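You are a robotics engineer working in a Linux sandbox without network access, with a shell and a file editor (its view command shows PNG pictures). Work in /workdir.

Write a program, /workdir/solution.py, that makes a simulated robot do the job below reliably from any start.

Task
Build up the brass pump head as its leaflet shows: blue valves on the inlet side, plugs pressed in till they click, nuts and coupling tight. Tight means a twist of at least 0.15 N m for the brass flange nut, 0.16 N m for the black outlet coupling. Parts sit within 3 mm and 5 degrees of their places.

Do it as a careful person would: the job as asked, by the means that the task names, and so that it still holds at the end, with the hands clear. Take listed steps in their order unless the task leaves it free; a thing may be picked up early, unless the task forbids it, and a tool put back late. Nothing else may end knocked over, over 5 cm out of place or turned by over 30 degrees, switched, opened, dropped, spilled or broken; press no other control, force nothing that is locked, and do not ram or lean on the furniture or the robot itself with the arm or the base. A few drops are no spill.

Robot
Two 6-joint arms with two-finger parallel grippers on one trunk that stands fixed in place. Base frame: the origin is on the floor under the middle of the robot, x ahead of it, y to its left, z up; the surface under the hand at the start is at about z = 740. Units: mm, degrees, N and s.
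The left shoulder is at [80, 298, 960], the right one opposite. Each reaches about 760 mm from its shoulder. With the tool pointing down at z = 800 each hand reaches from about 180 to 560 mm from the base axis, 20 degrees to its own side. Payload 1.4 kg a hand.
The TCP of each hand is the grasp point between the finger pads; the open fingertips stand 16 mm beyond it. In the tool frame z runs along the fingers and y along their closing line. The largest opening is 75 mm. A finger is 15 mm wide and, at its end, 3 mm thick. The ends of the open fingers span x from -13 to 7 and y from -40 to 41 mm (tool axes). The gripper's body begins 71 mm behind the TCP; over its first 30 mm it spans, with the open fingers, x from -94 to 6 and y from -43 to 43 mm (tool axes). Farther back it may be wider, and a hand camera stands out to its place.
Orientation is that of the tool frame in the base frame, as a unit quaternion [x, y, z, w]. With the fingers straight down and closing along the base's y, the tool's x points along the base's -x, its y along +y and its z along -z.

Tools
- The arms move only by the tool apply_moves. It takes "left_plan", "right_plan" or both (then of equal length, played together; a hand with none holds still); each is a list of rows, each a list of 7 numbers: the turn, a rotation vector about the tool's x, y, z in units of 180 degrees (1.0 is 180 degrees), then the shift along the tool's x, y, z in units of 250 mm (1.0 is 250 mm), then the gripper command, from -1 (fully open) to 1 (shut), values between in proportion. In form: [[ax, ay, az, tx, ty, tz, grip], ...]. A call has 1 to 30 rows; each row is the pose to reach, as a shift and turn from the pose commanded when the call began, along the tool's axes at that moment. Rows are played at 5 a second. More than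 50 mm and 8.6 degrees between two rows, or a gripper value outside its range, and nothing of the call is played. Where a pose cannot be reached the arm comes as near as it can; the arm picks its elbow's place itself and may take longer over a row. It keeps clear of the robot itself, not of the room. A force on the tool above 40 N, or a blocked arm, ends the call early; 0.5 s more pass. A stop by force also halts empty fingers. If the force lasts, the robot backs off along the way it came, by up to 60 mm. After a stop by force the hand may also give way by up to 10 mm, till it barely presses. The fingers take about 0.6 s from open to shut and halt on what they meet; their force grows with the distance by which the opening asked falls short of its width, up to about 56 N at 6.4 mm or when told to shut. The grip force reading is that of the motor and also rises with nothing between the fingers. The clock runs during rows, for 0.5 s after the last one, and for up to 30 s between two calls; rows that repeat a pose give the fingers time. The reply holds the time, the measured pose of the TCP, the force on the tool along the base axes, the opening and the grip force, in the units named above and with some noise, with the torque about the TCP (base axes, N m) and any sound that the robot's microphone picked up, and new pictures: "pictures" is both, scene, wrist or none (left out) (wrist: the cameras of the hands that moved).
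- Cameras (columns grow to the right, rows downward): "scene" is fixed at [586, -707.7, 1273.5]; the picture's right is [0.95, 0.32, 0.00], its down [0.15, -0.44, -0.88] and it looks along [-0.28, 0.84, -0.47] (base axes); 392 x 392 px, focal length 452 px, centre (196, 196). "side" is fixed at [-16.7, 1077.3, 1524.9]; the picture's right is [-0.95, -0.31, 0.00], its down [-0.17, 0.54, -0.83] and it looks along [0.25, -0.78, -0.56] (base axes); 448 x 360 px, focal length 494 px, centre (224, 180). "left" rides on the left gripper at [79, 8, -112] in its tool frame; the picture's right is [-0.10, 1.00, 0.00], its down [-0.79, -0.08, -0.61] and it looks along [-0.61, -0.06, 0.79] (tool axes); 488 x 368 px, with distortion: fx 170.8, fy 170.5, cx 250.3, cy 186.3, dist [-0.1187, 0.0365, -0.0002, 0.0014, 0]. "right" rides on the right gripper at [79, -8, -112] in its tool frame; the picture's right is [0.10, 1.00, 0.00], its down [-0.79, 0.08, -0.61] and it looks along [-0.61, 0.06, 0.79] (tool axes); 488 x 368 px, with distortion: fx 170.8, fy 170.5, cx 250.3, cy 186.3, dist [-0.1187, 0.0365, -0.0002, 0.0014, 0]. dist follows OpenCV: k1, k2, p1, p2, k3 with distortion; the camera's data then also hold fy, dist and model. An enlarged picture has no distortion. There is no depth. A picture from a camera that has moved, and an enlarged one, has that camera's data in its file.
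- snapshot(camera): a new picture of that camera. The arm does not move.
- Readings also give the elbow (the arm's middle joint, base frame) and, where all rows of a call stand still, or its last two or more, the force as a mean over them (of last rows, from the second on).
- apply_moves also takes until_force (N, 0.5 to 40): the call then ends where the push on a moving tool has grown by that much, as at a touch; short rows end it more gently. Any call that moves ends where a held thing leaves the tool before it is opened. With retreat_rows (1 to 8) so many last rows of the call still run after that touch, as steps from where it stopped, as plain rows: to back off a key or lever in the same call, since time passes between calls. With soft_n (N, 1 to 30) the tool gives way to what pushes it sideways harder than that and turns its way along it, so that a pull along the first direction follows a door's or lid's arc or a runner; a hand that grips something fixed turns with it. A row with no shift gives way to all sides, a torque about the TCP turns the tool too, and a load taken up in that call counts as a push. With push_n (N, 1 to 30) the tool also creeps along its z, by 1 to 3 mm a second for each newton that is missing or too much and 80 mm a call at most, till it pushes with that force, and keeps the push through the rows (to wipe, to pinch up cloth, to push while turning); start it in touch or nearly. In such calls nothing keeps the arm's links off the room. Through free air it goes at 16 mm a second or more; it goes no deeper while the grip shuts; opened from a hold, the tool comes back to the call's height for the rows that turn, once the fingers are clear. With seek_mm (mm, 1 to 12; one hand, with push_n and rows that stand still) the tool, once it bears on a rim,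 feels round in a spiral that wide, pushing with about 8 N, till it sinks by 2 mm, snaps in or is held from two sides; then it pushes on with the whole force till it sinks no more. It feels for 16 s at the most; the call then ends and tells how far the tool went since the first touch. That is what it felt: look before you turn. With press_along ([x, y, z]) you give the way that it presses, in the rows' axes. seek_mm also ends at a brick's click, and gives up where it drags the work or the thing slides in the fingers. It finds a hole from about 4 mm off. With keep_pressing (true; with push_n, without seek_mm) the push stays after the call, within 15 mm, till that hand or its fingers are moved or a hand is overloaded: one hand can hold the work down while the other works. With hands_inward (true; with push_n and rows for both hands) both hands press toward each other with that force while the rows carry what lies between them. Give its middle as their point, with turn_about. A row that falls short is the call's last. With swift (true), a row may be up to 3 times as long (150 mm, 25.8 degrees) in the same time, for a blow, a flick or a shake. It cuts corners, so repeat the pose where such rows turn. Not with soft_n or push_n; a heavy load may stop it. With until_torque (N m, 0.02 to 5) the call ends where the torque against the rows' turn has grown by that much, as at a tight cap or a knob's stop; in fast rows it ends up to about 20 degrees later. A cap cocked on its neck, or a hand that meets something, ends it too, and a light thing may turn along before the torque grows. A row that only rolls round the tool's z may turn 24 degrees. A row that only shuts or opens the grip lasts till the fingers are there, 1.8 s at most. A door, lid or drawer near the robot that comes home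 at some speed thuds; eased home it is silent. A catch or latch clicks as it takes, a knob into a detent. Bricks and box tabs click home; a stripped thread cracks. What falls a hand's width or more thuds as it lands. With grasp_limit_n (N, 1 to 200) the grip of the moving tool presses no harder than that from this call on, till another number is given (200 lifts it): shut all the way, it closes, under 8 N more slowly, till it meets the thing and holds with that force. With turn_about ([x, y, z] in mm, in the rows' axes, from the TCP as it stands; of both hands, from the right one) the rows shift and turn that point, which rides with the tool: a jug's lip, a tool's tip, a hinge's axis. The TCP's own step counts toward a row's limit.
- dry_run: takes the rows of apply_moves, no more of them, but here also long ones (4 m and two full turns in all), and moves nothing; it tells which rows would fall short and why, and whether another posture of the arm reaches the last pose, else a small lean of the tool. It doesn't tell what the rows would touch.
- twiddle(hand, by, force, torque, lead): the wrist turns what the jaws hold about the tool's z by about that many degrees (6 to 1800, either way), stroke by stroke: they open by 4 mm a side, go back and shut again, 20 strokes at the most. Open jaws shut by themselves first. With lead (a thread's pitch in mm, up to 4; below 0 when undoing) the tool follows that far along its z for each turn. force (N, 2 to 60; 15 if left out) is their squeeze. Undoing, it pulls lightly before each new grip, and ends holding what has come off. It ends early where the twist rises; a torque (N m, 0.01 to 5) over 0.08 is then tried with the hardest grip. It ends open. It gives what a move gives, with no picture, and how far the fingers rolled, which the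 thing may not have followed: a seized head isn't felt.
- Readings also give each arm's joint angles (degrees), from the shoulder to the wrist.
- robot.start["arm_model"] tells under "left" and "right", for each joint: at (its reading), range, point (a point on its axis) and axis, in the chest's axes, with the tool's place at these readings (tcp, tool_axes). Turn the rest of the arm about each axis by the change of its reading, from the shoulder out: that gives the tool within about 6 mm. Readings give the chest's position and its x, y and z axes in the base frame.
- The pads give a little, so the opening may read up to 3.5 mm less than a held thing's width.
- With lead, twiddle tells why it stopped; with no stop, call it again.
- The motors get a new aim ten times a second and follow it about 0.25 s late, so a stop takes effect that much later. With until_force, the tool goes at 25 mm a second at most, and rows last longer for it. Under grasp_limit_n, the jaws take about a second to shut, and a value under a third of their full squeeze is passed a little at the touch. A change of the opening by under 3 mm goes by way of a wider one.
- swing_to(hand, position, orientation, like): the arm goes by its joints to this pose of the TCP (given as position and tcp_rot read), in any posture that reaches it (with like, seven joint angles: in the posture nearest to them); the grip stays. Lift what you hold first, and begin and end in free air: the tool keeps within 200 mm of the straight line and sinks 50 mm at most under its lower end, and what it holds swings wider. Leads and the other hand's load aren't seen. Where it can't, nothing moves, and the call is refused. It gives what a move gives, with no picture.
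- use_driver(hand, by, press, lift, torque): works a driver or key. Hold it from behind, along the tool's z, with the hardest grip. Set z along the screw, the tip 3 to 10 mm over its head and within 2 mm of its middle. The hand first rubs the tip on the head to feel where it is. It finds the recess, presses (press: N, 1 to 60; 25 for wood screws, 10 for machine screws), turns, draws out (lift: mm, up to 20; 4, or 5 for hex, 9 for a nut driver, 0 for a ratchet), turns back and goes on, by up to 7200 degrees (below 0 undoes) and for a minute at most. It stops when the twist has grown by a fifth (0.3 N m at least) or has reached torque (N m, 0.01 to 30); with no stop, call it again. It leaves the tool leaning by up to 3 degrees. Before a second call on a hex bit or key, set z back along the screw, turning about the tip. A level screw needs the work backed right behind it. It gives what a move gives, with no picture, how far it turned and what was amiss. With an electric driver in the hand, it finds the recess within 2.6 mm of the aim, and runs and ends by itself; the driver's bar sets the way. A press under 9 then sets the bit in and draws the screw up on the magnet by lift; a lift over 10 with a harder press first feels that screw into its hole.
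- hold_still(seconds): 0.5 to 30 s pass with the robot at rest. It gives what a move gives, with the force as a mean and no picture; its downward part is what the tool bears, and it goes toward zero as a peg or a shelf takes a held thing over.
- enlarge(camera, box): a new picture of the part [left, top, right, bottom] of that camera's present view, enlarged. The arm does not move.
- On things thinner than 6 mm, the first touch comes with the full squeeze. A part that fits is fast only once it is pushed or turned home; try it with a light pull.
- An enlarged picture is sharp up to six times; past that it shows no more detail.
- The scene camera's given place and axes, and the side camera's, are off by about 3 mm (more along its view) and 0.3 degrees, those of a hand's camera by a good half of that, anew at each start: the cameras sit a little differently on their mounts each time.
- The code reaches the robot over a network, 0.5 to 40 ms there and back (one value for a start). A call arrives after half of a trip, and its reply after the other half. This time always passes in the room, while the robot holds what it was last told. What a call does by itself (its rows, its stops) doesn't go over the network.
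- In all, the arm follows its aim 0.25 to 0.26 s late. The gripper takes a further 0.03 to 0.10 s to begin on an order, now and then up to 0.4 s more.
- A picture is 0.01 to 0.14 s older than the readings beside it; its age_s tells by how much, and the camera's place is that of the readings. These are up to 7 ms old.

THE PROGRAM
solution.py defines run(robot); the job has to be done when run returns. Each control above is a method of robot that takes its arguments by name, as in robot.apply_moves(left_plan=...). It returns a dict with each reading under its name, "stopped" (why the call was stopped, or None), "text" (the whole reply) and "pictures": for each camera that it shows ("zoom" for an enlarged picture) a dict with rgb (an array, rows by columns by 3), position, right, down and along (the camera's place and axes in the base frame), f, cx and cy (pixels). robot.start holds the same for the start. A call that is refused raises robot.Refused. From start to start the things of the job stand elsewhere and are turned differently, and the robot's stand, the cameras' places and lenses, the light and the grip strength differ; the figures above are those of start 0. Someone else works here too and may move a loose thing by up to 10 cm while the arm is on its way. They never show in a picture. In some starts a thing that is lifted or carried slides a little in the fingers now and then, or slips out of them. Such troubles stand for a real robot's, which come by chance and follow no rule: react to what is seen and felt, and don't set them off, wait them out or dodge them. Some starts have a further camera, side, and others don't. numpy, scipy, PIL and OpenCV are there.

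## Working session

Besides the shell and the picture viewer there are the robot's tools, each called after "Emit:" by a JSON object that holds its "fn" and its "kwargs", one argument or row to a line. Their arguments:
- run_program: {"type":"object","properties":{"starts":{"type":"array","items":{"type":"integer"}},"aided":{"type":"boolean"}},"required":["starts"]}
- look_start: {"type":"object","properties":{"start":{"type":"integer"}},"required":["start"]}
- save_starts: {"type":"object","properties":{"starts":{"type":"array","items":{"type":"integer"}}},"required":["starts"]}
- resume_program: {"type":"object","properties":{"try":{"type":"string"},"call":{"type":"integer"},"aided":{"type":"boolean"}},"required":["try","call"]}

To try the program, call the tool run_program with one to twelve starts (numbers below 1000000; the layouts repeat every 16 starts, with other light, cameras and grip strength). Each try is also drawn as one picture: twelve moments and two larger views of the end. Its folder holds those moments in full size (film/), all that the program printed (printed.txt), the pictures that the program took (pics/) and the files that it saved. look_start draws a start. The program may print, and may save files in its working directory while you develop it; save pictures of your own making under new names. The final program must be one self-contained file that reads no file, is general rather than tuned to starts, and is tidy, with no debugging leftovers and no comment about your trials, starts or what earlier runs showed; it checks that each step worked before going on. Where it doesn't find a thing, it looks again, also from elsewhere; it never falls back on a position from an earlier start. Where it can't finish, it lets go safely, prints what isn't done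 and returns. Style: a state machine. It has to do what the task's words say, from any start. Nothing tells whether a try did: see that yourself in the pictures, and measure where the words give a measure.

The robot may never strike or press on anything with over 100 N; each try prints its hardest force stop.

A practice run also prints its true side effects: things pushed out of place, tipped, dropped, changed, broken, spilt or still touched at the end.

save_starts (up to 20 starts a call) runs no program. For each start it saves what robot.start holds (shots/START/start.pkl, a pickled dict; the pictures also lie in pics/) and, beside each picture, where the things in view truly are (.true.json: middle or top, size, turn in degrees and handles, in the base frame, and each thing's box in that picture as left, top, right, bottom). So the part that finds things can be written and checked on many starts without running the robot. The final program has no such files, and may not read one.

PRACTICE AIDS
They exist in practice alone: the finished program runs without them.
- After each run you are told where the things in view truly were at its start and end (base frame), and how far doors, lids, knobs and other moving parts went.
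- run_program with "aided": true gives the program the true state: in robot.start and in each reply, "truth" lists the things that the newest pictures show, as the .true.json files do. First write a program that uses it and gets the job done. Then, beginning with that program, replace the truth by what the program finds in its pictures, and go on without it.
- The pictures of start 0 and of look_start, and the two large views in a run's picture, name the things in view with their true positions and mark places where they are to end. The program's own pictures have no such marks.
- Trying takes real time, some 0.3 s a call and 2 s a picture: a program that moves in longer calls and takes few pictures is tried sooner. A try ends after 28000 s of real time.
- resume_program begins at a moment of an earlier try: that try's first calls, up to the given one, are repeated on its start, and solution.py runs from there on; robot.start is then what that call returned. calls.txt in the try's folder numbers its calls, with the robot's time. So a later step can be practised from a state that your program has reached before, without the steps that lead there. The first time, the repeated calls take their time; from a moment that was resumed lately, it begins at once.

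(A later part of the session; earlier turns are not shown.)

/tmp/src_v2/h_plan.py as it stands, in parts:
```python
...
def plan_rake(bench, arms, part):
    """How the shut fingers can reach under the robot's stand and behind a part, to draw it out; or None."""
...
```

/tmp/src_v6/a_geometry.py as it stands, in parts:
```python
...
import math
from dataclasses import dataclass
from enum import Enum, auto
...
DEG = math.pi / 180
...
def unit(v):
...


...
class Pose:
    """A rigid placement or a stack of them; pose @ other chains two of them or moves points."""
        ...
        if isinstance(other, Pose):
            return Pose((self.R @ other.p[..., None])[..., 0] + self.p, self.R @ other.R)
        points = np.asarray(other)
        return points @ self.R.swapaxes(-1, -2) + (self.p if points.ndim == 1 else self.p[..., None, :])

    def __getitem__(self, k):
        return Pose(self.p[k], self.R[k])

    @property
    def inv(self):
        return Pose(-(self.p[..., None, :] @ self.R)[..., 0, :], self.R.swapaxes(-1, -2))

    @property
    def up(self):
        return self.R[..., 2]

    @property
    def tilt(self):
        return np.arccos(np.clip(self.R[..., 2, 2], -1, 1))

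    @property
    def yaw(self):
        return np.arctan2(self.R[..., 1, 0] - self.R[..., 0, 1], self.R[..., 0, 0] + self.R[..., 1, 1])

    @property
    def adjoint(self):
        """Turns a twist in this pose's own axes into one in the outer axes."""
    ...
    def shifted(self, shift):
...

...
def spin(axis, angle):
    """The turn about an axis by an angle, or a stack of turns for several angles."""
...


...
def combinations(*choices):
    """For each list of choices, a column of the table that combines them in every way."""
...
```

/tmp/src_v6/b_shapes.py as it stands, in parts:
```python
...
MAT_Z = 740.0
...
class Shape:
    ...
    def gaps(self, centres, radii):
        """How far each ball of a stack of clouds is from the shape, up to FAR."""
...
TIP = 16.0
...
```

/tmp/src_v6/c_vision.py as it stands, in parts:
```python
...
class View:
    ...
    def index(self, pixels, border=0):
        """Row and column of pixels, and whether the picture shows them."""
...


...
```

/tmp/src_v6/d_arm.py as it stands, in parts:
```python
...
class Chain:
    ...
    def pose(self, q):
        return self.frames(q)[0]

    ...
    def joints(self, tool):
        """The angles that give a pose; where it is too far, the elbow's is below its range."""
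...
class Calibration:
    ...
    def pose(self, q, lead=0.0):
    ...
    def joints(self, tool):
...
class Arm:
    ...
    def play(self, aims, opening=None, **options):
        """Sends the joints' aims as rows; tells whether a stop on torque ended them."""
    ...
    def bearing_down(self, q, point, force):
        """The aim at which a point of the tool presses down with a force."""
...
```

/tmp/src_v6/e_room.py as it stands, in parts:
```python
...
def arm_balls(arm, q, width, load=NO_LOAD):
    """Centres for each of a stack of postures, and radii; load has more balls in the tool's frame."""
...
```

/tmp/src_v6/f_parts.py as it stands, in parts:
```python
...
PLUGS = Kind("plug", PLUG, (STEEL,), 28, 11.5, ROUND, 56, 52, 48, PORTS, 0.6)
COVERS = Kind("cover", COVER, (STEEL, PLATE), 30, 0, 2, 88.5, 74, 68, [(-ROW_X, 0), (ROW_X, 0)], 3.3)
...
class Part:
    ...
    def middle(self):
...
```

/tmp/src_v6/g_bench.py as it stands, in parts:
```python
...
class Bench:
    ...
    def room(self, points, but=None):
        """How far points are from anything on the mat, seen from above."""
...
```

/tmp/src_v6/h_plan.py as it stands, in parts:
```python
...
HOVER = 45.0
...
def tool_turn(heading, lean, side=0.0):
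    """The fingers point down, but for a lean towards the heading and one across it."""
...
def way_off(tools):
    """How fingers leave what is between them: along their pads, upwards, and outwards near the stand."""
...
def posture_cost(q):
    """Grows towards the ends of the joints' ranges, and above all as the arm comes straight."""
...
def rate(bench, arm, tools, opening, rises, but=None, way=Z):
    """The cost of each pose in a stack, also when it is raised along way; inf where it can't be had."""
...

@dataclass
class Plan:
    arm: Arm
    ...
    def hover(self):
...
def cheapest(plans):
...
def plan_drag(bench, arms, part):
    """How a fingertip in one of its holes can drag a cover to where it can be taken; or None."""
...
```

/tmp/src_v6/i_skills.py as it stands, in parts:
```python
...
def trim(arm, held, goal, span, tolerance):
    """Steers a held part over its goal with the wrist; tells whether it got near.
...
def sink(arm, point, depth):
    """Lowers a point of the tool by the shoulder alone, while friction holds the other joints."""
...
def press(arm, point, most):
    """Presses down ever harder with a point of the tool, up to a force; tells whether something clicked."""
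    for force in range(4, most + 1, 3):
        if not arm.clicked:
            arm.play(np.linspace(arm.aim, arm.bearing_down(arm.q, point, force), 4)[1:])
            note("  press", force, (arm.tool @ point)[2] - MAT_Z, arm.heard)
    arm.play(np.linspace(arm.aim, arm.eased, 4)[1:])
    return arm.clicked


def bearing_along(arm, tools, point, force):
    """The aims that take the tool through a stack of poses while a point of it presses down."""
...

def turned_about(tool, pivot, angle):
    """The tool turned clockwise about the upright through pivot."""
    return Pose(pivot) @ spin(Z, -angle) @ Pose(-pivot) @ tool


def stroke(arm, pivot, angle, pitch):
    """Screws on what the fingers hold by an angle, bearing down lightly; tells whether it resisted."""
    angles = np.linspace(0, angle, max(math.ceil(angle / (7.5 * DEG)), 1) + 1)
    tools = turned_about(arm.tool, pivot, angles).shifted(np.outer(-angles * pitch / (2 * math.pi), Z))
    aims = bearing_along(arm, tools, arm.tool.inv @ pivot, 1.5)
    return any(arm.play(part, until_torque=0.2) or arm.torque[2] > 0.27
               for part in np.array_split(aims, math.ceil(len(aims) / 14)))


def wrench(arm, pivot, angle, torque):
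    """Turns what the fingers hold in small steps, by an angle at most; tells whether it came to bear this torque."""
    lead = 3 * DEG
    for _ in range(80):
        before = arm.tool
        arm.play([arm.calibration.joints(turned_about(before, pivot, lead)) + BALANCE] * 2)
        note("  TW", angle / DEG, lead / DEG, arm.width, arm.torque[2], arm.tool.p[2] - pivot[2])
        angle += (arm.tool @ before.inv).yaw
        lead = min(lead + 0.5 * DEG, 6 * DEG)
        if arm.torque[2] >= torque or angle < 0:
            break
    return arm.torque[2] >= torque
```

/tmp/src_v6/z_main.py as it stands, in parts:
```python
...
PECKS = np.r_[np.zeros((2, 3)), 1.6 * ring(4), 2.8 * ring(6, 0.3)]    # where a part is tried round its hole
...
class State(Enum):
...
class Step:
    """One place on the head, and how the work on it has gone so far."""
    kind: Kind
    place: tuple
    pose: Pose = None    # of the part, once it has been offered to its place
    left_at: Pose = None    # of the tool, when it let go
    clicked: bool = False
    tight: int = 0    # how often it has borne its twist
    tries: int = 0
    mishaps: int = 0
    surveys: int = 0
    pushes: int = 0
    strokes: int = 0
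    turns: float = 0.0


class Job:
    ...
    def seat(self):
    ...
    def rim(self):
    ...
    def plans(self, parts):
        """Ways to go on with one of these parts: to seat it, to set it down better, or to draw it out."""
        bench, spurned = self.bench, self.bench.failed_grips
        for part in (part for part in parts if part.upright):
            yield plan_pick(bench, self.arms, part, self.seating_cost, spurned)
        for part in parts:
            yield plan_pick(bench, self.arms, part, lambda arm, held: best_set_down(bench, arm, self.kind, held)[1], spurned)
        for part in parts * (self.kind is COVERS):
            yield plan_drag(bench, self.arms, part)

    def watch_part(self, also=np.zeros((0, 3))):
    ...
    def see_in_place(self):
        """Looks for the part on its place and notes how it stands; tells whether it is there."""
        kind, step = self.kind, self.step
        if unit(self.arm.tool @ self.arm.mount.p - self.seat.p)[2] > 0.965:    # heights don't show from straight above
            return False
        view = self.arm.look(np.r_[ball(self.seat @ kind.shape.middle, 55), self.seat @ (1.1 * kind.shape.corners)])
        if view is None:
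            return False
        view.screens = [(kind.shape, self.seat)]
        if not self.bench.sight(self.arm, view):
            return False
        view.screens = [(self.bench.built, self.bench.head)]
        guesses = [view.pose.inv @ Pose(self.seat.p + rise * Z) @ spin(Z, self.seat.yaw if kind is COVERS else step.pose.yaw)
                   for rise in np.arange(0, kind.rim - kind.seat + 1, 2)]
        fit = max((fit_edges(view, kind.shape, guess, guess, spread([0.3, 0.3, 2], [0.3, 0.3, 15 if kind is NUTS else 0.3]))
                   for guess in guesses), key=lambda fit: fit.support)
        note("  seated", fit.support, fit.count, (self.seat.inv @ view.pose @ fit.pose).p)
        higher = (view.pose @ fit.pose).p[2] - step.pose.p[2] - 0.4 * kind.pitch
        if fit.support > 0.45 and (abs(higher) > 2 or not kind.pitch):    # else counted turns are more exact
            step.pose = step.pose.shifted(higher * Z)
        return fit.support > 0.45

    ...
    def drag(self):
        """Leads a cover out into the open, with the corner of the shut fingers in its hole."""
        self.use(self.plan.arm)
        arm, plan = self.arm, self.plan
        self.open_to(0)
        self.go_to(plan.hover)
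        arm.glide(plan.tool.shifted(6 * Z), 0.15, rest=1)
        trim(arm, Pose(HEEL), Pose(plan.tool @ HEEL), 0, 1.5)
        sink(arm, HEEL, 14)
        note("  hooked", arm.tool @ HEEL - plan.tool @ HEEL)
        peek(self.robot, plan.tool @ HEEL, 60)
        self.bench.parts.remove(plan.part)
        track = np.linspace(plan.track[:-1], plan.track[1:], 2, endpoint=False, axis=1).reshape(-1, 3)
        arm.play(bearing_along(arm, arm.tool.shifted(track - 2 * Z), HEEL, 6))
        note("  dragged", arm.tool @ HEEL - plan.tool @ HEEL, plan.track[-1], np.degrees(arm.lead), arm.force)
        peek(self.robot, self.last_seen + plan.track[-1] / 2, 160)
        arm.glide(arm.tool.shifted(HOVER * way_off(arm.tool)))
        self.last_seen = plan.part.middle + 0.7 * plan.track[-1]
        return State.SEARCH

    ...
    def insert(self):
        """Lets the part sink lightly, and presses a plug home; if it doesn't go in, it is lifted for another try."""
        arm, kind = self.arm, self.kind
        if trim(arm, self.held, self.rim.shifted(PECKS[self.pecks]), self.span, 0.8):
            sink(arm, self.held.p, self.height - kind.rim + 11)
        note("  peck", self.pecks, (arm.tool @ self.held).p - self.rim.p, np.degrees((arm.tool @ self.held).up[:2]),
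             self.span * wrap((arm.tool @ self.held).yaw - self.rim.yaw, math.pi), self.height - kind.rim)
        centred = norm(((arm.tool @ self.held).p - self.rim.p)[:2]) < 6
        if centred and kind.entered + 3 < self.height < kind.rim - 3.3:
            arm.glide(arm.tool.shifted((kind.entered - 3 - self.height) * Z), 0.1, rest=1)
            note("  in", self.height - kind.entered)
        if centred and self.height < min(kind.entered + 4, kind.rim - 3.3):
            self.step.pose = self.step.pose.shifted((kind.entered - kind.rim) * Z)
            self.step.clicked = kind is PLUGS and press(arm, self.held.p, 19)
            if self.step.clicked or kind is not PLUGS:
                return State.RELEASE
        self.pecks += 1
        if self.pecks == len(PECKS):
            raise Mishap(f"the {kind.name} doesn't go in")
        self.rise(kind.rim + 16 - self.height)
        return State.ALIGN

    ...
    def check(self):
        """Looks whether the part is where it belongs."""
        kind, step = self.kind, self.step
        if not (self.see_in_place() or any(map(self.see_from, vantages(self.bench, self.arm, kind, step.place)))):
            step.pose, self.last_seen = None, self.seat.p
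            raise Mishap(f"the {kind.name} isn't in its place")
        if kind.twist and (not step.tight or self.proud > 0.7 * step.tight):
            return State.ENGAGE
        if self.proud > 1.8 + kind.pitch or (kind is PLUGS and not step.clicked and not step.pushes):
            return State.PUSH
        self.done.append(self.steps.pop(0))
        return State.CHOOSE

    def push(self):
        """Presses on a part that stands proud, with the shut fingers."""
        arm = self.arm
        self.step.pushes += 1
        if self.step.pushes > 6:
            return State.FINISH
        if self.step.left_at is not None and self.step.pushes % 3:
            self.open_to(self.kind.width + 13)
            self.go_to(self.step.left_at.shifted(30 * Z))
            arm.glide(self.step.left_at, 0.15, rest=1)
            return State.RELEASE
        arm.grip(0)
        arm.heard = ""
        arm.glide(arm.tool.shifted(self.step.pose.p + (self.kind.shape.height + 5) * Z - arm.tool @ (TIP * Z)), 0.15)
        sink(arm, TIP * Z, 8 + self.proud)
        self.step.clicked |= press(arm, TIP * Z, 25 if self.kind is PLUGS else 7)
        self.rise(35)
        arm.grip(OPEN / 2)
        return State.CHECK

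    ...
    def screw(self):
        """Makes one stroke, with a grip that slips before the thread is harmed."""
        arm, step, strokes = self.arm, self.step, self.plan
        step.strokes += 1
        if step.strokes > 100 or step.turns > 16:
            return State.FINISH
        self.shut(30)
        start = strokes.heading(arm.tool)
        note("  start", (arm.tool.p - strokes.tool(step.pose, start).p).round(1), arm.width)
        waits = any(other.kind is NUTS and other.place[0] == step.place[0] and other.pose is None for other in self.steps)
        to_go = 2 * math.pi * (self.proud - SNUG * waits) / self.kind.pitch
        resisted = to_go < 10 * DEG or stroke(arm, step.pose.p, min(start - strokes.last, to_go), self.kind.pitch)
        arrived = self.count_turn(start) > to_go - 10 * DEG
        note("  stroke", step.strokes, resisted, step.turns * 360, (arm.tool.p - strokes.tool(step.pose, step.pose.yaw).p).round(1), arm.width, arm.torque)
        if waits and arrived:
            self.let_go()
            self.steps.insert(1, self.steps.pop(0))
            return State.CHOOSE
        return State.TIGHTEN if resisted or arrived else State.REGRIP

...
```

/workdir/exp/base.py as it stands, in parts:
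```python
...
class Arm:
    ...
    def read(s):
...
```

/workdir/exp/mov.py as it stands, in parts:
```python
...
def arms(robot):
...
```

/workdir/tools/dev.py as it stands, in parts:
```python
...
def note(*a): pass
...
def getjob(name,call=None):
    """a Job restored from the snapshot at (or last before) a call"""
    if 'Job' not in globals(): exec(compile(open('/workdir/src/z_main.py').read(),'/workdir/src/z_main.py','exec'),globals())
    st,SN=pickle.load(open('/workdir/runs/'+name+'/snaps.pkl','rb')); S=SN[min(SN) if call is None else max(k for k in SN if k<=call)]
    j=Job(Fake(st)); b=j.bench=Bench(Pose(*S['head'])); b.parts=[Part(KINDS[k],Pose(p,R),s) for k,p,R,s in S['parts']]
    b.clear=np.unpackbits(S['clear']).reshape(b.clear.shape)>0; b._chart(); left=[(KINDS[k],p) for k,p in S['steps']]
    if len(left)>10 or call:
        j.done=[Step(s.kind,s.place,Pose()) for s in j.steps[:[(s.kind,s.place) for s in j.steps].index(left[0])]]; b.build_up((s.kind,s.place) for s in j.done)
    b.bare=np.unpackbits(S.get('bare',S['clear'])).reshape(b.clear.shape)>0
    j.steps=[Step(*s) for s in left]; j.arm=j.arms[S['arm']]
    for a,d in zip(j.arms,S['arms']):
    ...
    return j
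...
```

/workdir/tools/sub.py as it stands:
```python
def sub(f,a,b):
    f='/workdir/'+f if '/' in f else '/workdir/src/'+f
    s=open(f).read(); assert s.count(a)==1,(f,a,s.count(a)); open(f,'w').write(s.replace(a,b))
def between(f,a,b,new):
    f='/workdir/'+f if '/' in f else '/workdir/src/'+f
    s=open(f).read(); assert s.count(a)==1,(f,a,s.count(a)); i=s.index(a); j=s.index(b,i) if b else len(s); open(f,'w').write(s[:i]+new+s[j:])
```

```bash
cd /workdir && ./py tools/pick.py a 3 520 022_start89:972,1000,1034,201 022_start84:185 022_start82:188; grep -A8 "^\[201 .*seated" runs/022_start89/notes.txt | cut -c1-150
```

```text
[201 266s]   seated 0.55 56 [0.26 0.09 4.86]
[201 266s] PUSH
[205 272s]   press 4 64.60 
[206 273s]   press 7 63.95 
[210 277s]   seated 0.57 45 [0.19 0.05 -0.49]
[210 277s] CHOOSE plug (-27.0, -43.0)
[210 277s]   plan left 5.23 [-19. 38. 103. 34. 12. 71.] lean 10
[210 277s] APPROACH
[214 281s]   identify plug 0.73 [424.6 189.6 749.8] tilt 0 heading 0
```

View /workdir/view/a.png

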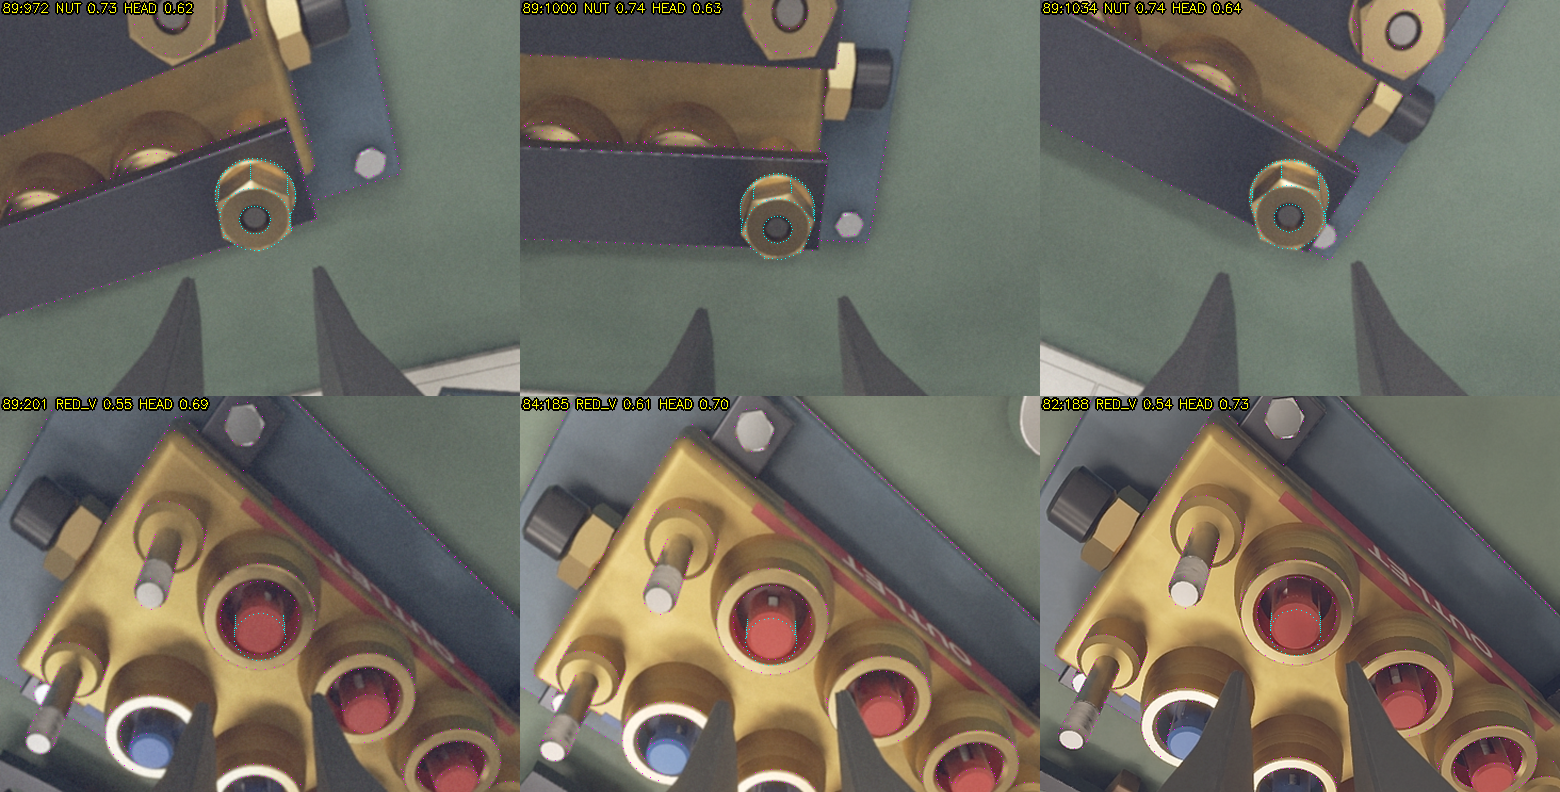

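```bash
cd /workdir && head -30 src/a_geometry.py && cat > /tmp/e3.py <<'E'
from sub import *
M='src/z_main.py'; S='src/i_skills.py'; P='src/h_plan.py'
sub(S,'''        if not arm.clicked:
            arm.play(np.linspace(arm.aim, arm.bearing_down(arm.q, point, force), 4)[1:])
''','''        if not arm.clicked:
            with suppress(Mishap):    # far out, the robot takes this for a blocked arm
                arm.play(np.linspace(arm.aim, arm.bearing_down(arm.q, point, force), 4)[1:])
''')
sub(S,'''def turned_about(''','''def sway(arm, point, way):
    """Bears down lightly with a point of the tool, and urges it to and fro."""
    shifts = np.outer(np.r_[np.linspace(0, 12, 7), np.linspace(8, -10, 7), 0], way)
    arm.play(bearing_along(arm, arm.tool.shifted(shifts), point, 2))


def turned_about(''')
sub(S,'until_torque=0.2)','until_torque=0.3)')
sub(S,'0.5 * DEG, 6 * DEG)','0.5 * DEG, 5 * DEG)')
sub(M,'''        """Lets the part sink lightly, and presses a plug home; if it doesn't go in, it is lifted for another try."""
        arm, kind = self.arm, self.kind
        if trim(arm, self.held, self.rim.shifted(PECKS[self.pecks]), self.span, 0.8):
            sink(arm, self.held.p, self.height - kind.rim + 11)
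''','''        """Lets the part sink in lightly; if it doesn't go in, it is lifted for another try.

        A plug is aimed at the top of its valve, swayed into the port and pressed till it clicks.
        """
        arm, kind = self.arm, self.kind
        goal = self.rim.shifted(PECKS[self.pecks] + 6 * (kind is PLUGS) * Z)
        if trim(arm, self.held, goal, self.span, 0.8):
            sink(arm, self.held.p, MAT_Z + self.height - goal.p[2] + 11)
            outward = unit((goal.p - arm.chain.foot) * (X + Y))
            for way in [outward, np.cross(Z, outward)] * (kind is PLUGS):
                if self.height > kind.rim - 3.3:
                    sway(arm, self.held.p, way)
''')
sub(M,'''        higher = (view.pose @ fit.pose).p[2] - step.pose.p[2] - 0.4 * kind.pitch
        if fit.support > 0.45 and (abs(higher) > 2 or''','''        higher = (view.pose @ fit.pose).p[2] - step.pose.p[2]
        if fit.support > 0.45 and (abs(higher) > 3 or''')
sub(M,'''        if kind.twist and (not step.tight or self.proud > 0.7 * step.tight):
            return State.ENGAGE
        if self.proud > 1.8 + kind.pitch or (kind is PLUGS and not step.clicked and not step.pushes):
            return State.PUSH
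''','''        if not self.home:
            return State.ENGAGE if kind.twist else State.PUSH
''')
sub(M,'''    @property
    def gripping(self):''','''    @property
    def home(self):
        """Whether the part on its place is right down; a screwed one has to be tight at the end of its thread."""
        kind, step = self.kind, self.step
        if not kind.twist:
            return self.proud < 1.8 or step.felt_home
        thread_left = min(self.proud, kind.entered - kind.seat - step.turns * kind.pitch)
        return step.tight and thread_left < 0.7 * min(step.tight, 3)

    @property
    def gripping(self):''')
sub(M,'''    clicked: bool = False
''','''    felt_home: bool = False
''')
sub(M,'''            self.step.clicked = kind is PLUGS and press(arm, self.held.p, 19)
            if self.step.clicked or kind is not PLUGS:
''','''            if kind is not PLUGS or press(arm, self.held.p, 19):
''')
sub(M,'''        self.step.clicked |= press(arm, TIP * Z, 25 if self.kind is PLUGS else 7)
''','''        press(arm, TIP * Z, 22 if self.kind is PLUGS else 7)
        self.step.felt_home = (arm.tool @ (TIP * Z))[2] < self.seat.p[2] + self.kind.shape.height + 1.5
        note("  felt", (arm.tool @ (TIP * Z))[2] - self.seat.p[2] - self.kind.shape.height, 180 - arm.tool.tilt / DEG)
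''')
sub(M,'if step.strokes > 100 or step.turns > 16:','if step.strokes > 100 or step.turns > 16 or step.tight > 5:')
sub(M,'''        for part in parts * (self.kind is COVERS):
            yield plan_drag(bench, self.arms, part)
''','''        for part in parts:
            yield (plan_drag if self.kind is COVERS else plan_rake)(bench, self.arms, part)
''')
sub(M,'"""Leads a cover out into the open, with the corner of the shut fingers in its hole."""','"""Draws a part along with the tips of the shut fingers, to where it can be taken."""')
sub(M,'HEEL, 6))','HEEL, 2 + 1.2 * self.kind.weight))')
sub(P,'''@dataclass
class Strokes:''','''def plan_rake(bench, arms, part):
    """How the fingers, laid aslant over a part that is too far off, can rake it nearer; or None."""
    top, plans = np.r_[part.middle[:2], (part.pose @ part.kind.shape.corners)[:, 2].max()], []
    for arm, askew in zip(*combinations(arms, np.array([-30, 0, 30]) * DEG)):
        outward = math.atan2(*(top - arm.chain.foot)[1::-1])
        track = np.linspace(0 * X, spin(Z, outward + askew) @ (-60 * X), 9)
        cost = 4 * abs(askew) - (bench.room(top + track, part) - part.kind.widest / 2 - 6).clip(-20, 0).sum()
        for hand, slant, beyond in zip(*combinations((-1, 1), np.array([45, 53, 60]) * DEG, (0, 0.35, 0.65))):
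            tip = Pose(top - beyond * part.kind.widest * unit(track[-1]))
            tool = tip @ tool_turn(outward + hand * math.pi / 2, 0.0, -hand * slant) @ Pose(-TIP * Z)
            reach = rate(bench, arm, tool.shifted(track), 0, (0, HOVER), part, way_off(tool)).max()
            plans.append(Plan(arm, part, tool, 0, cost + reach - 10 * beyond, track))
    return cheapest(plans)


@dataclass
class Strokes:''')
sub('src/a_geometry.py','from dataclasses','from contextlib import suppress\nfrom dataclasses')
E
./py /tmp/e3.py; cat > /tmp/d4.py <<'E'
from dev import *
import time
j=getjob('022_start104',1200); p=j.bench.parts[0]
for dx in (-20,0,10,20,30,40):
    q=Part(p.kind,p.pose.shifted(dx*X)); j.bench.parts[0]=q; t=time.time()
    P=plan_rake(j.bench,j.arms,q)
    print(dx,time.time()-t,P and (P.arm.side,P.cost,np.degrees(P.arm.calibration.joints(P.tool)).round(),P.tool@(TIP*Z)-q.middle,P.track[-1],P.hover.p-P.tool.p))
E
./py /tmp/d4.py
```

```text
import copy
import math
from dataclasses import dataclass
from enum import Enum, auto

import cv2
import numpy as np
from scipy.spatial.transform import Rotation

# ----------------------------------------------------------------------------------------------
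# Geometry. Lengths are in mm; a twist is a shift and a rotation vector (radians).
# ----------------------------------------------------------------------------------------------

X, Y, Z = np.eye(3)
DEG = math.pi / 180
norm = np.linalg.norm


def unit(v):
    return v / (norm(v, axis=-1, keepdims=True) + 1e-12)


def turn(rotvec):
    return Rotation.from_rotvec(rotvec).as_matrix()


def rotvec(R):
    return Rotation.from_matrix(R).as_rotvec()


-20 1.689847707748413 None
0 1.4467487335205078 None
10 1.3245849609375 None
20 1.0754878520965576 None
30 0.8402798175811768 None
40 0.7376761436462402 None
```

```bash
cd /workdir && cat > /tmp/d8.py <<'E'
from dev import *
j=getjob('022_start104',1200); p=j.bench.parts[0]; arm=j.arms[1]; b=j.bench
top=np.r_[p.middle[:2],754]; outward = math.atan2(*(top - arm.chain.foot)[1::-1])
for hand in (-1,1):
  for slant in (45,53,60):
    tool=Pose(top)@tool_turn(outward+hand*math.pi/2,0.,-hand*slant*DEG)@Pose(-TIP*Z); w=way_off(tool)
    for t in (tool,tool.shifted(HOVER*w),tool.shifted(-60*(spin(Z,outward)@X))):
        q=arm.calibration.joints(t)[None]; c,r=arm_balls(arm,q,0); g=b.gaps(c,r,p)
        print(hand,slant,np.degrees(q[0]).round(),tool.up,posture_cost(q),[(x-r/8).min().round(1) for x in g],(t.inv@c[0,(g[2]-r/8).argmin()]).round())
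E
./py /tmp/d8.py
```

```text
-1 45 [18. 93. 14. 32. -2. 86.] [ 0.65  0.27 -0.71] [inf] [np.float64(6.4), np.float64(-9.9), np.float64(13.3)] [ -5. -14.   1.]
-1 45 [18. 83. 30. 27. -2. 86.] [ 0.65  0.27 -0.71] [inf] [np.float64(19.8), np.float64(19.8), np.float64(34.9)] [-7. -1. 14.]
-1 45 [18. 71. 60.  8. -2. 86.] [ 0.65  0.27 -0.71] [0.37] [np.float64(19.8), np.float64(19.8), np.float64(12.4)] [ 5. -1. 14.]
-1 53 [18. 90. 26. 15. -2. 86.] [ 0.74  0.31 -0.6 ] [inf] [np.float64(-7.5), np.float64(1.5), np.float64(12.1)] [ 5. -1. 14.]
-1 53 [18. 77. 51.  4. -3. 86.] [ 0.74  0.31 -0.6 ] [0.85] [np.float64(13.4), np.float64(19.8), np.float64(28.4)] [ 5. -1. 14.]
-1 53 [18. 69. 71. -9. -3. 86.] [ 0.74  0.31 -0.6 ] [0.16] [np.float64(11.4), np.float64(19.8), np.float64(12.1)] [ 5. -1. 14.]
-1 60 [18. 85. 43. -4. -3. 87.] [ 0.8   0.33 -0.5 ] [1.63] [np.float64(-10.5), np.float64(19.8), np.float64(11.9)] [ 5. -1. 14.]
-1 60 [ 18.  77.  58. -11.  -3.  87.] [ 0.8   0.33 -0.5 ] [0.46] [np.float64(7.7), np.float64(19.8), np.float64(23.1)] [ 5. -1. 14.]
-1 60 [ 17.  70.  77. -22.  -3.  86.] [ 0.8   0.33 -0.5 ] [0.11] [np.float64(4.0), np.float64(19.8), np.float64(11.9)] [ 5. -1. 14.]
1 45 [ 26.  92.  14.  32.   4. -88.] [ 0.65  0.27 -0.71] [inf] [np.float64(-11.4), np.float64(-8.1), np.float64(13.3)] [ 7. 14.  0.]
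1 45 [ 26.  83.  28.  28.   4. -88.] [ 0.65  0.27 -0.71] [inf] [np.float64(-13.0), np.float64(19.8), np.float64(34.9)] [ 5.  1. 14.]
1 45 [ 27.  71.  60.   9.   4. -88.] [ 0.65  0.27 -0.71] [0.39] [np.float64(-7.0), np.float64(19.8), np.float64(12.4)] [ 5.  1. 14.]
1 53 [ 26.  90.  25.  16.   4. -89.] [ 0.74  0.31 -0.6 ] [inf] [np.float64(-13.7), np.float64(1.1), np.float64(12.1)] [ 5.  1. 15.]
1 53 [ 27.  76.  50.   5.   4. -89.] [ 0.74  0.31 -0.6 ] [0.87] [np.float64(-12.3), np.float64(19.8), np.float64(28.4)] [ 5.  1. 14.]
1 53 [ 27.  69.  71.  -8.   4. -88.] [ 0.74  0.31 -0.6 ] [0.17] [np.float64(-10.3), np.float64(19.8), np.float64(12.1)] [ 5.  1. 14.]
1 60 [ 27.  85.  43.  -4.   4. -89.] [ 0.8   0.33 -0.5 ] [1.62] [np.float64(-19.3), np.float64(19.8), np.float64(11.9)] [ 5.  1. 15.]
1 60 [ 27.  76.  58. -10.   4. -89.] [ 0.8   0.33 -0.5 ] [0.47] [np.float64(-19.7), np.float64(19.8), np.float64(23.1)] [ 5.  1. 15.]
1 60 [ 27.  69.  77. -22.   5. -89.] [ 0.8   0.33 -0.5 ] [0.12] [np.float64(-6.4), np.float64(8.6), np.float64(11.9)] [ 5.  1. 14.]
```

```bash
cd /workdir && cat > /tmp/e4.py <<'E'
from sub import *
P='src/h_plan.py'
s=open(P).read(); i=s.index('def plan_rake('); k=s.index('@dataclass\nclass Strokes')
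s=s[:i]+'''def plan_rake(bench, arms, part):
    """How the fingers, laid aslant over a part that is too far off, can rake it nearer; or None."""
    top, plans = np.r_[part.middle[:2], (part.pose @ part.kind.shape.corners)[:, 2].max()], []
    hand, swing, slant, lean, beyond = combinations((-1, 1), np.arange(-36, 37, 9) * DEG, np.arange(45, 63, 4) * DEG,
                                                    np.array([-10, 0, 10]) * DEG, (0, 0.35, 0.65))
    for arm, askew, length in zip(*combinations(arms, np.array([-25, 0, 25]) * DEG, (40, 60))):
        outward = math.atan2(*(top - arm.chain.foot)[1::-1]) + askew
        way, along = spin(Z, outward) @ -X, np.linspace(0, length, 7)
        tools = (Pose(top - np.outer(beyond, part.kind.widest * way))
                 @ tool_turn(outward + swing + hand * math.pi / 2, lean, -hand * slant) @ Pose(-TIP * Z))
        tight = (bench.room(top + np.outer(along, way), part) - part.kind.widest / 2 - 6).clip(-20, 0)
        cost = (rate(bench, arm, tools, 0, along[::3], part, way) + rate(bench, arm, tools, 0, (HOVER,), part, way_off(tools))
                + 4 * (abs(askew) + abs(swing) + abs(lean)) - 10 * beyond - length / 10 - tight.sum())
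        plans.append(Plan(arm, part, tools[cost.argmin()], 0, cost.min(), np.outer(along, way)))
    return cheapest(plans)


'''+s[k:]
open(P,'w').write(s)
E
./py /tmp/e4.py; ./py /tmp/d4.py
```

```text
-20 4.9996497631073 ('right', np.float64(-2.1238099570043687), array([  19.,   85.,   38.,    9.,  -27., -105.]), array([13.75,  5.87,  6.9 ]), array([-55.17, -23.57,   0.  ]), array([-15.48, -13.52,  13.35]))
0 2.4839928150177 ('right', np.float64(5.104086634269212), array([  19.,   87.,   33.,   11.,  -27., -105.]), array([0. , 0. , 6.9]), array([-55.43, -22.97,   0.  ]), array([-15.63, -13.35,  13.35]))
10 1.6095025539398193 None
20 0.9483473300933838 None
30 0.6142761707305908 None
40 0.5392258167266846 None
```

```bash
cd /workdir && cat > exp/x11.py <<'E'
def _eng(j): return State.FINISH
Job.engage=_eng
E
python3 tools/build.py exp/x11.py 022_start104:1008
```

```text
built ['exp/x11.py', '022_start104:1008'] 2210
```

Emit:
{"fn": "resume_program", "kwargs": {
  "try": "022_start104",
  "call": 1008
}}

```text
start 104: the program ran to its end; ended at 1642 s after 80 calls; force stops 0; side effects: none; picture: runs/024_start104/film.png
truly, at the start (base frame, mm): blue check valve middle [315.0, -8.0, 755.0], turned 14.0 degrees; blue check valve middle [316.0, 265.0, 755.0], turned -114.0 degrees; blue check valve middle [356.0, -47.0, 755.0], turned 11.0 degrees; black valve cover middle [426.0, -44.0, 756.0], turned -45.0 degrees; red check valve middle [545.0, 351.0, 755.0], turned -156.0 degrees; red check valve middle [486.0, 368.0, 755.0], turned 133.0 degrees; red check valve middle [520.0, 298.0, 755.0], turned -172.0 degrees; black valve cover middle [470.0, 1.0, 756.0], turned -45.0 degrees; large jetter middle [612.0, -115.0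, 753.0], turned 167.0 degrees; valve plug middle [386.0, 227.0, 750.0], turned 11.0 degrees; valve plug middle [351.0, 354.0, 750.0], turned -72.0 degrees; valve plug middle [412.0, 343.0, 750.0], turned -145.0 degrees; brass flange nut middle [660.0, -215.0, 747.0], turned 41.0 degrees; brass flange nut middle [503.0, -154.0, 747.0], turned 20.0 degrees; valve plug middle [377.0, 88.0, 750.0], turned -105.0 degrees; valve plug middle [266.0, 167.0, 750.0], turned -139.0 degrees
truly, at the end (base frame, mm): blue check valve middle [527.0, 78.0, 789.0], turned 30.0 degrees; blue check valve middle [496.0, 109.0, 789.0], turned -113.0 degrees; blue check valve middle [557.0, 47.0, 789.0], turned 43.0 degrees; black valve cover middle [566.0, 117.0, 812.0], turned -45.0 degrees; red check valve middle [565.0, 116.0, 789.0], turned -174.0 degrees; red check valve middle [535.0, 147.0, 789.0], turned 88.0 degrees; red check valve middle [596.0, 87.0, 789.0], turned 155.0 degrees; black valve cover middle [527.0, 78.0, 812.0], turned -45.0 degrees; large jetter middle [597.0, -129.0, 753.0], turned 168.0 degrees; valve plug middle [497.0, 109.0, 798.0], turned -4.0 degrees; valve plug middle [535.0, 147.0, 798.0], turned -103.0 degrees; valve plug middle [596.0, 86.0, 798.0], turned -174.0 degrees; brass flange nut middle [619.0, 63.0, 823.0], turned -91.0 degrees; brass flange nut middle [581.0, 24.0, 823.0], turned 30.0 degrees; valve plug middle [558.0, 48.0, 798.0], turned -104.0 degrees; valve plug middle [565.0, 116.0, 798.0], turned -79.0 degrees
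Not done: 2 x nut
Not done: 1 x jetter
Not done: 1 x coupling
calls 80 sim 1642 real 186 cpu 30
```

```bash
cd /workdir && cut -c1-170 runs/024*/notes.txt | head -70
```

```text
[0 0s] CHOOSE nut (27.0, 76.0)
[0 0s]   plan None
[0 0s]   plan None
[0 0s] APPROACH
[7 1524s]   identify nut 0.73 [725.9 -26.3 746.8] tilt 0 heading -16
[7 1524s]   plan None
[7 1524s]   plan None
[7 1524s] DRAG
[9 1532s]   trim [1.58 -3.92 -0.] [0.5 1.81 0.32 1.06 0.74 0.6]
[10 1534s]   trim [-0.85 0.32 -0.] [0.18 0.69 0.43 0.53 0.92 0.32]
[11 1535s]   hooked [-1.06 0.77 2.23]
[13 1538s]   dragged [-37.29 -31.32 -3.8] [-40.66 -44.12 0.] [-0.7 1.15 2.07 4.3 -0.07 0.12] [8.1 4.2 1.1]
[15 1540s] SEARCH
[20 1544s]   identify nut 0.80 [706.8 -34.1 746.9] tilt 0 heading 2
[21 1544s]   identify jetter 0.79 [595.6 -124. 753.] tilt 0 heading 0
[21 1544s] CHOOSE nut (27.0, 76.0)
[21 1544s]   plan None
[21 1544s]   plan None
[21 1544s] APPROACH
[26 1557s]   identify nut 0.73 [711.9 -35.9 746.8] tilt 0 heading 2
[26 1557s]   plan None
[26 1557s]   plan None
[26 1557s] DRAG
[28 1566s]   trim [1.5 -2.85 -0.] [0.34 2.09 0.53 0.93 0.48 0.68]
[29 1567s]   trim [-0.95 1.11 -0.] [0.15 0.5 0.47 0.45 0.66 0.32]
[30 1569s]   hooked [0.05 1.45 2.5]
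[32 1572s]   dragged [-44.57 -14.58 -0.04] [-55.61 -22.52 0.] [-0.2 0.85 2.35 5.64 0.06 0.41] [7.7 2.9 0.2]
[34 1574s] SEARCH
[39 1578s]   identify nut 0.77 [662.8 -48.8 746.9] tilt 0 heading 4
[39 1578s] CHOOSE nut (27.0, 76.0)
[39 1578s]   plan right 9.02 [26. 75. 48. 14. 18. 13.] lean 50
[39 1578s] APPROACH
[44 1585s]   identify nut 0.74 [665.8 -46.8 746.9] tilt 0 heading 4
[44 1585s]   plan right 9.16 [26. 76. 45. 15. 17. 13.] lean 50
[44 1585s] GRASP
[45 1591s]   down [1.29 -2.15 1.15]
[46 1592s]   width 17.80
[48 1594s]   held 0.68 [0.2 0.7 0.5 0.2 0.2 -0.2]
[48 1594s]     slid 0.68 [0.8 0.7 0.4 0.2 0.2 -0.2] 0.68
[48 1594s] CARRY
[50 1597s]   held 0.77 [0. -0. -0.1 -0. 0.4 -0.1]
[52 1599s]   held 0.77 [0.1 -0. -0. -0.1 0.3 -0.]
[52 1599s]   trim [1.24 -3.98 -0.] [0.52 -1.25 1.12 -1.52 0.86 0.74]
[53 1601s]   trim [0.5 0.62 0.] [0.15 -0.72 0.14 -0.86 0.67 0.28]
[54 1603s]   peck 0 [2.97 3.47 0.7] [0.06 -0.55] 0.00 0.70
[57 1606s]   held 0.77 [0.1 0. -0. 0. 0.1 -0.1]
[57 1606s]   trim [-0.45 -3.3 0.] [0.38 -1.95 0.94 -1.34 0.82 -0.53]
[58 1608s]   trim [-0.91 0.69 0.] [0.12 -0.61 0.16 -0.99 0.82 -0.32]
[59 1610s]   trim [0.55 0.07 0.] [0.11 -0.68 0.29 -0.44 0.65 -0.31]
[60 1612s]   peck 1 [0.3 -0.38 -0.64] [0.14 0.06] 0.00 -0.64
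[63 1615s]   held 0.78 [0.2 0. -0. -0. 0. 0.]
[63 1615s]   trim [-2.03 -1.51 0.] [0.04 1.33 1.6 -1.73 0.63 0.05]
[64 1617s]   trim [0.47 0.06 0.] [0.08 0.78 0.25 -1.32 0.33 -0.]
[65 1619s]   peck 2 [3.34 2.05 0.75] [-0.4 -0.4] 0.00 0.75
[68 1622s]   held 0.77 [0.2 0.1 -0. -0. -0.1 0.]
[68 1622s]   trim [-0.02 -2.56 0.] [0.24 -1.79 1.4 -1.36 0.7 -0.]
[69 1624s]   trim [-0.17 0.31 0.] [0.16 -0.66 0.14 -0.92 0.76 -0.1]
[70 1626s]   peck 3 [1.79 3.86 0.74] [-0.11 -0.73] 0.00 0.74
[73 1629s]   held 0.78 [0.2 -0. -0. -0.1 -0.1 0.]
[73 1629s]   trim [0.11 -0.53 0.] [0.07 -1.69 1.01 -1.17 0.87 -0.64]
[74 1631s]   peck 4 [-0.74 0.44 -4.45] [0.16 0.47] 0.00 -4.45
[77 1634s]   seated 0.77 139 [-0.01 0.15 7.54]
[77 1634s] ENGAGE
[77 1634s] FINISH
```

```bash
cd /workdir && python3 tools/build.py && wc -l solution.py src/* && ls runs | tail -30 && cat tools/build.py
```

```text
built [] 2206
  2206 solution.py
   117 src/a_geometry.py
   196 src/b_shapes.py
   245 src/c_vision.py
   295 src/d_arm.py
    42 src/e_room.py
   112 src/f_parts.py
   168 src/g_bench.py
   284 src/h_plan.py
    98 src/i_skills.py
   539 src/z_main.py
  4302 total
019_start67
019_start71
019_start72
019_start73
019_start74
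019_start76
019_start77
019_start78
019_start79
020_start71
020_start80
020_start83
020_start88
020_start93
020_start94
021_start83
022_start104
022_start81
022_start82
022_start84
022_start85
022_start86
022_start87
022_start89
022_start90
022_start91
022_start92
022_start96
023_start87
024_start104
"""python3 tools/build.py [final] [exp/foo.py] [RUN:CALL to resume from a snapshot]  -> solution.py   (final strips note()/peek() statements)"""
import sys,glob,pickle,zlib,base64,ast
args=sys.argv[1:]; final='final' in args
files=sorted(glob.glob('/workdir/src/[a-z]_*.py'))+[a for a in args if a.endswith('.py')]
text='\n\n\n'.join(open(f).read().strip('\n') for f in files)+'\n'
if final:
    drop=set()
    for n in ast.walk(ast.parse(text)):
        if isinstance(n,ast.Expr) and isinstance(n.value,ast.Call) and getattr(n.value.func,'id','') in('note','peek'): drop|=set(range(n.lineno,n.end_lineno+1))
    text=''.join(l for k,l in enumerate(text.splitlines(True),1) if k not in drop)
else:
    res='None'
    for a in args:
        if ':' in a:
            r,c=a.split(':'); st,S=pickle.load(open(glob.glob(f'/workdir/runs/{r}*')[0]+'/snaps.pkl','rb'))
            res='pickle.loads(zlib.decompress(base64.b64decode(%r)))'%base64.b64encode(zlib.compress(pickle.dumps(dict(S[int(c)],start=st))))
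    text+='\n\n'+open('/workdir/tools/hook.py').read()+'RESUME='+res+'\n'
open('/workdir/solution.py','w').write(text); compile(text,'solution.py','exec'); print('built',args,text.count('\n'))
```

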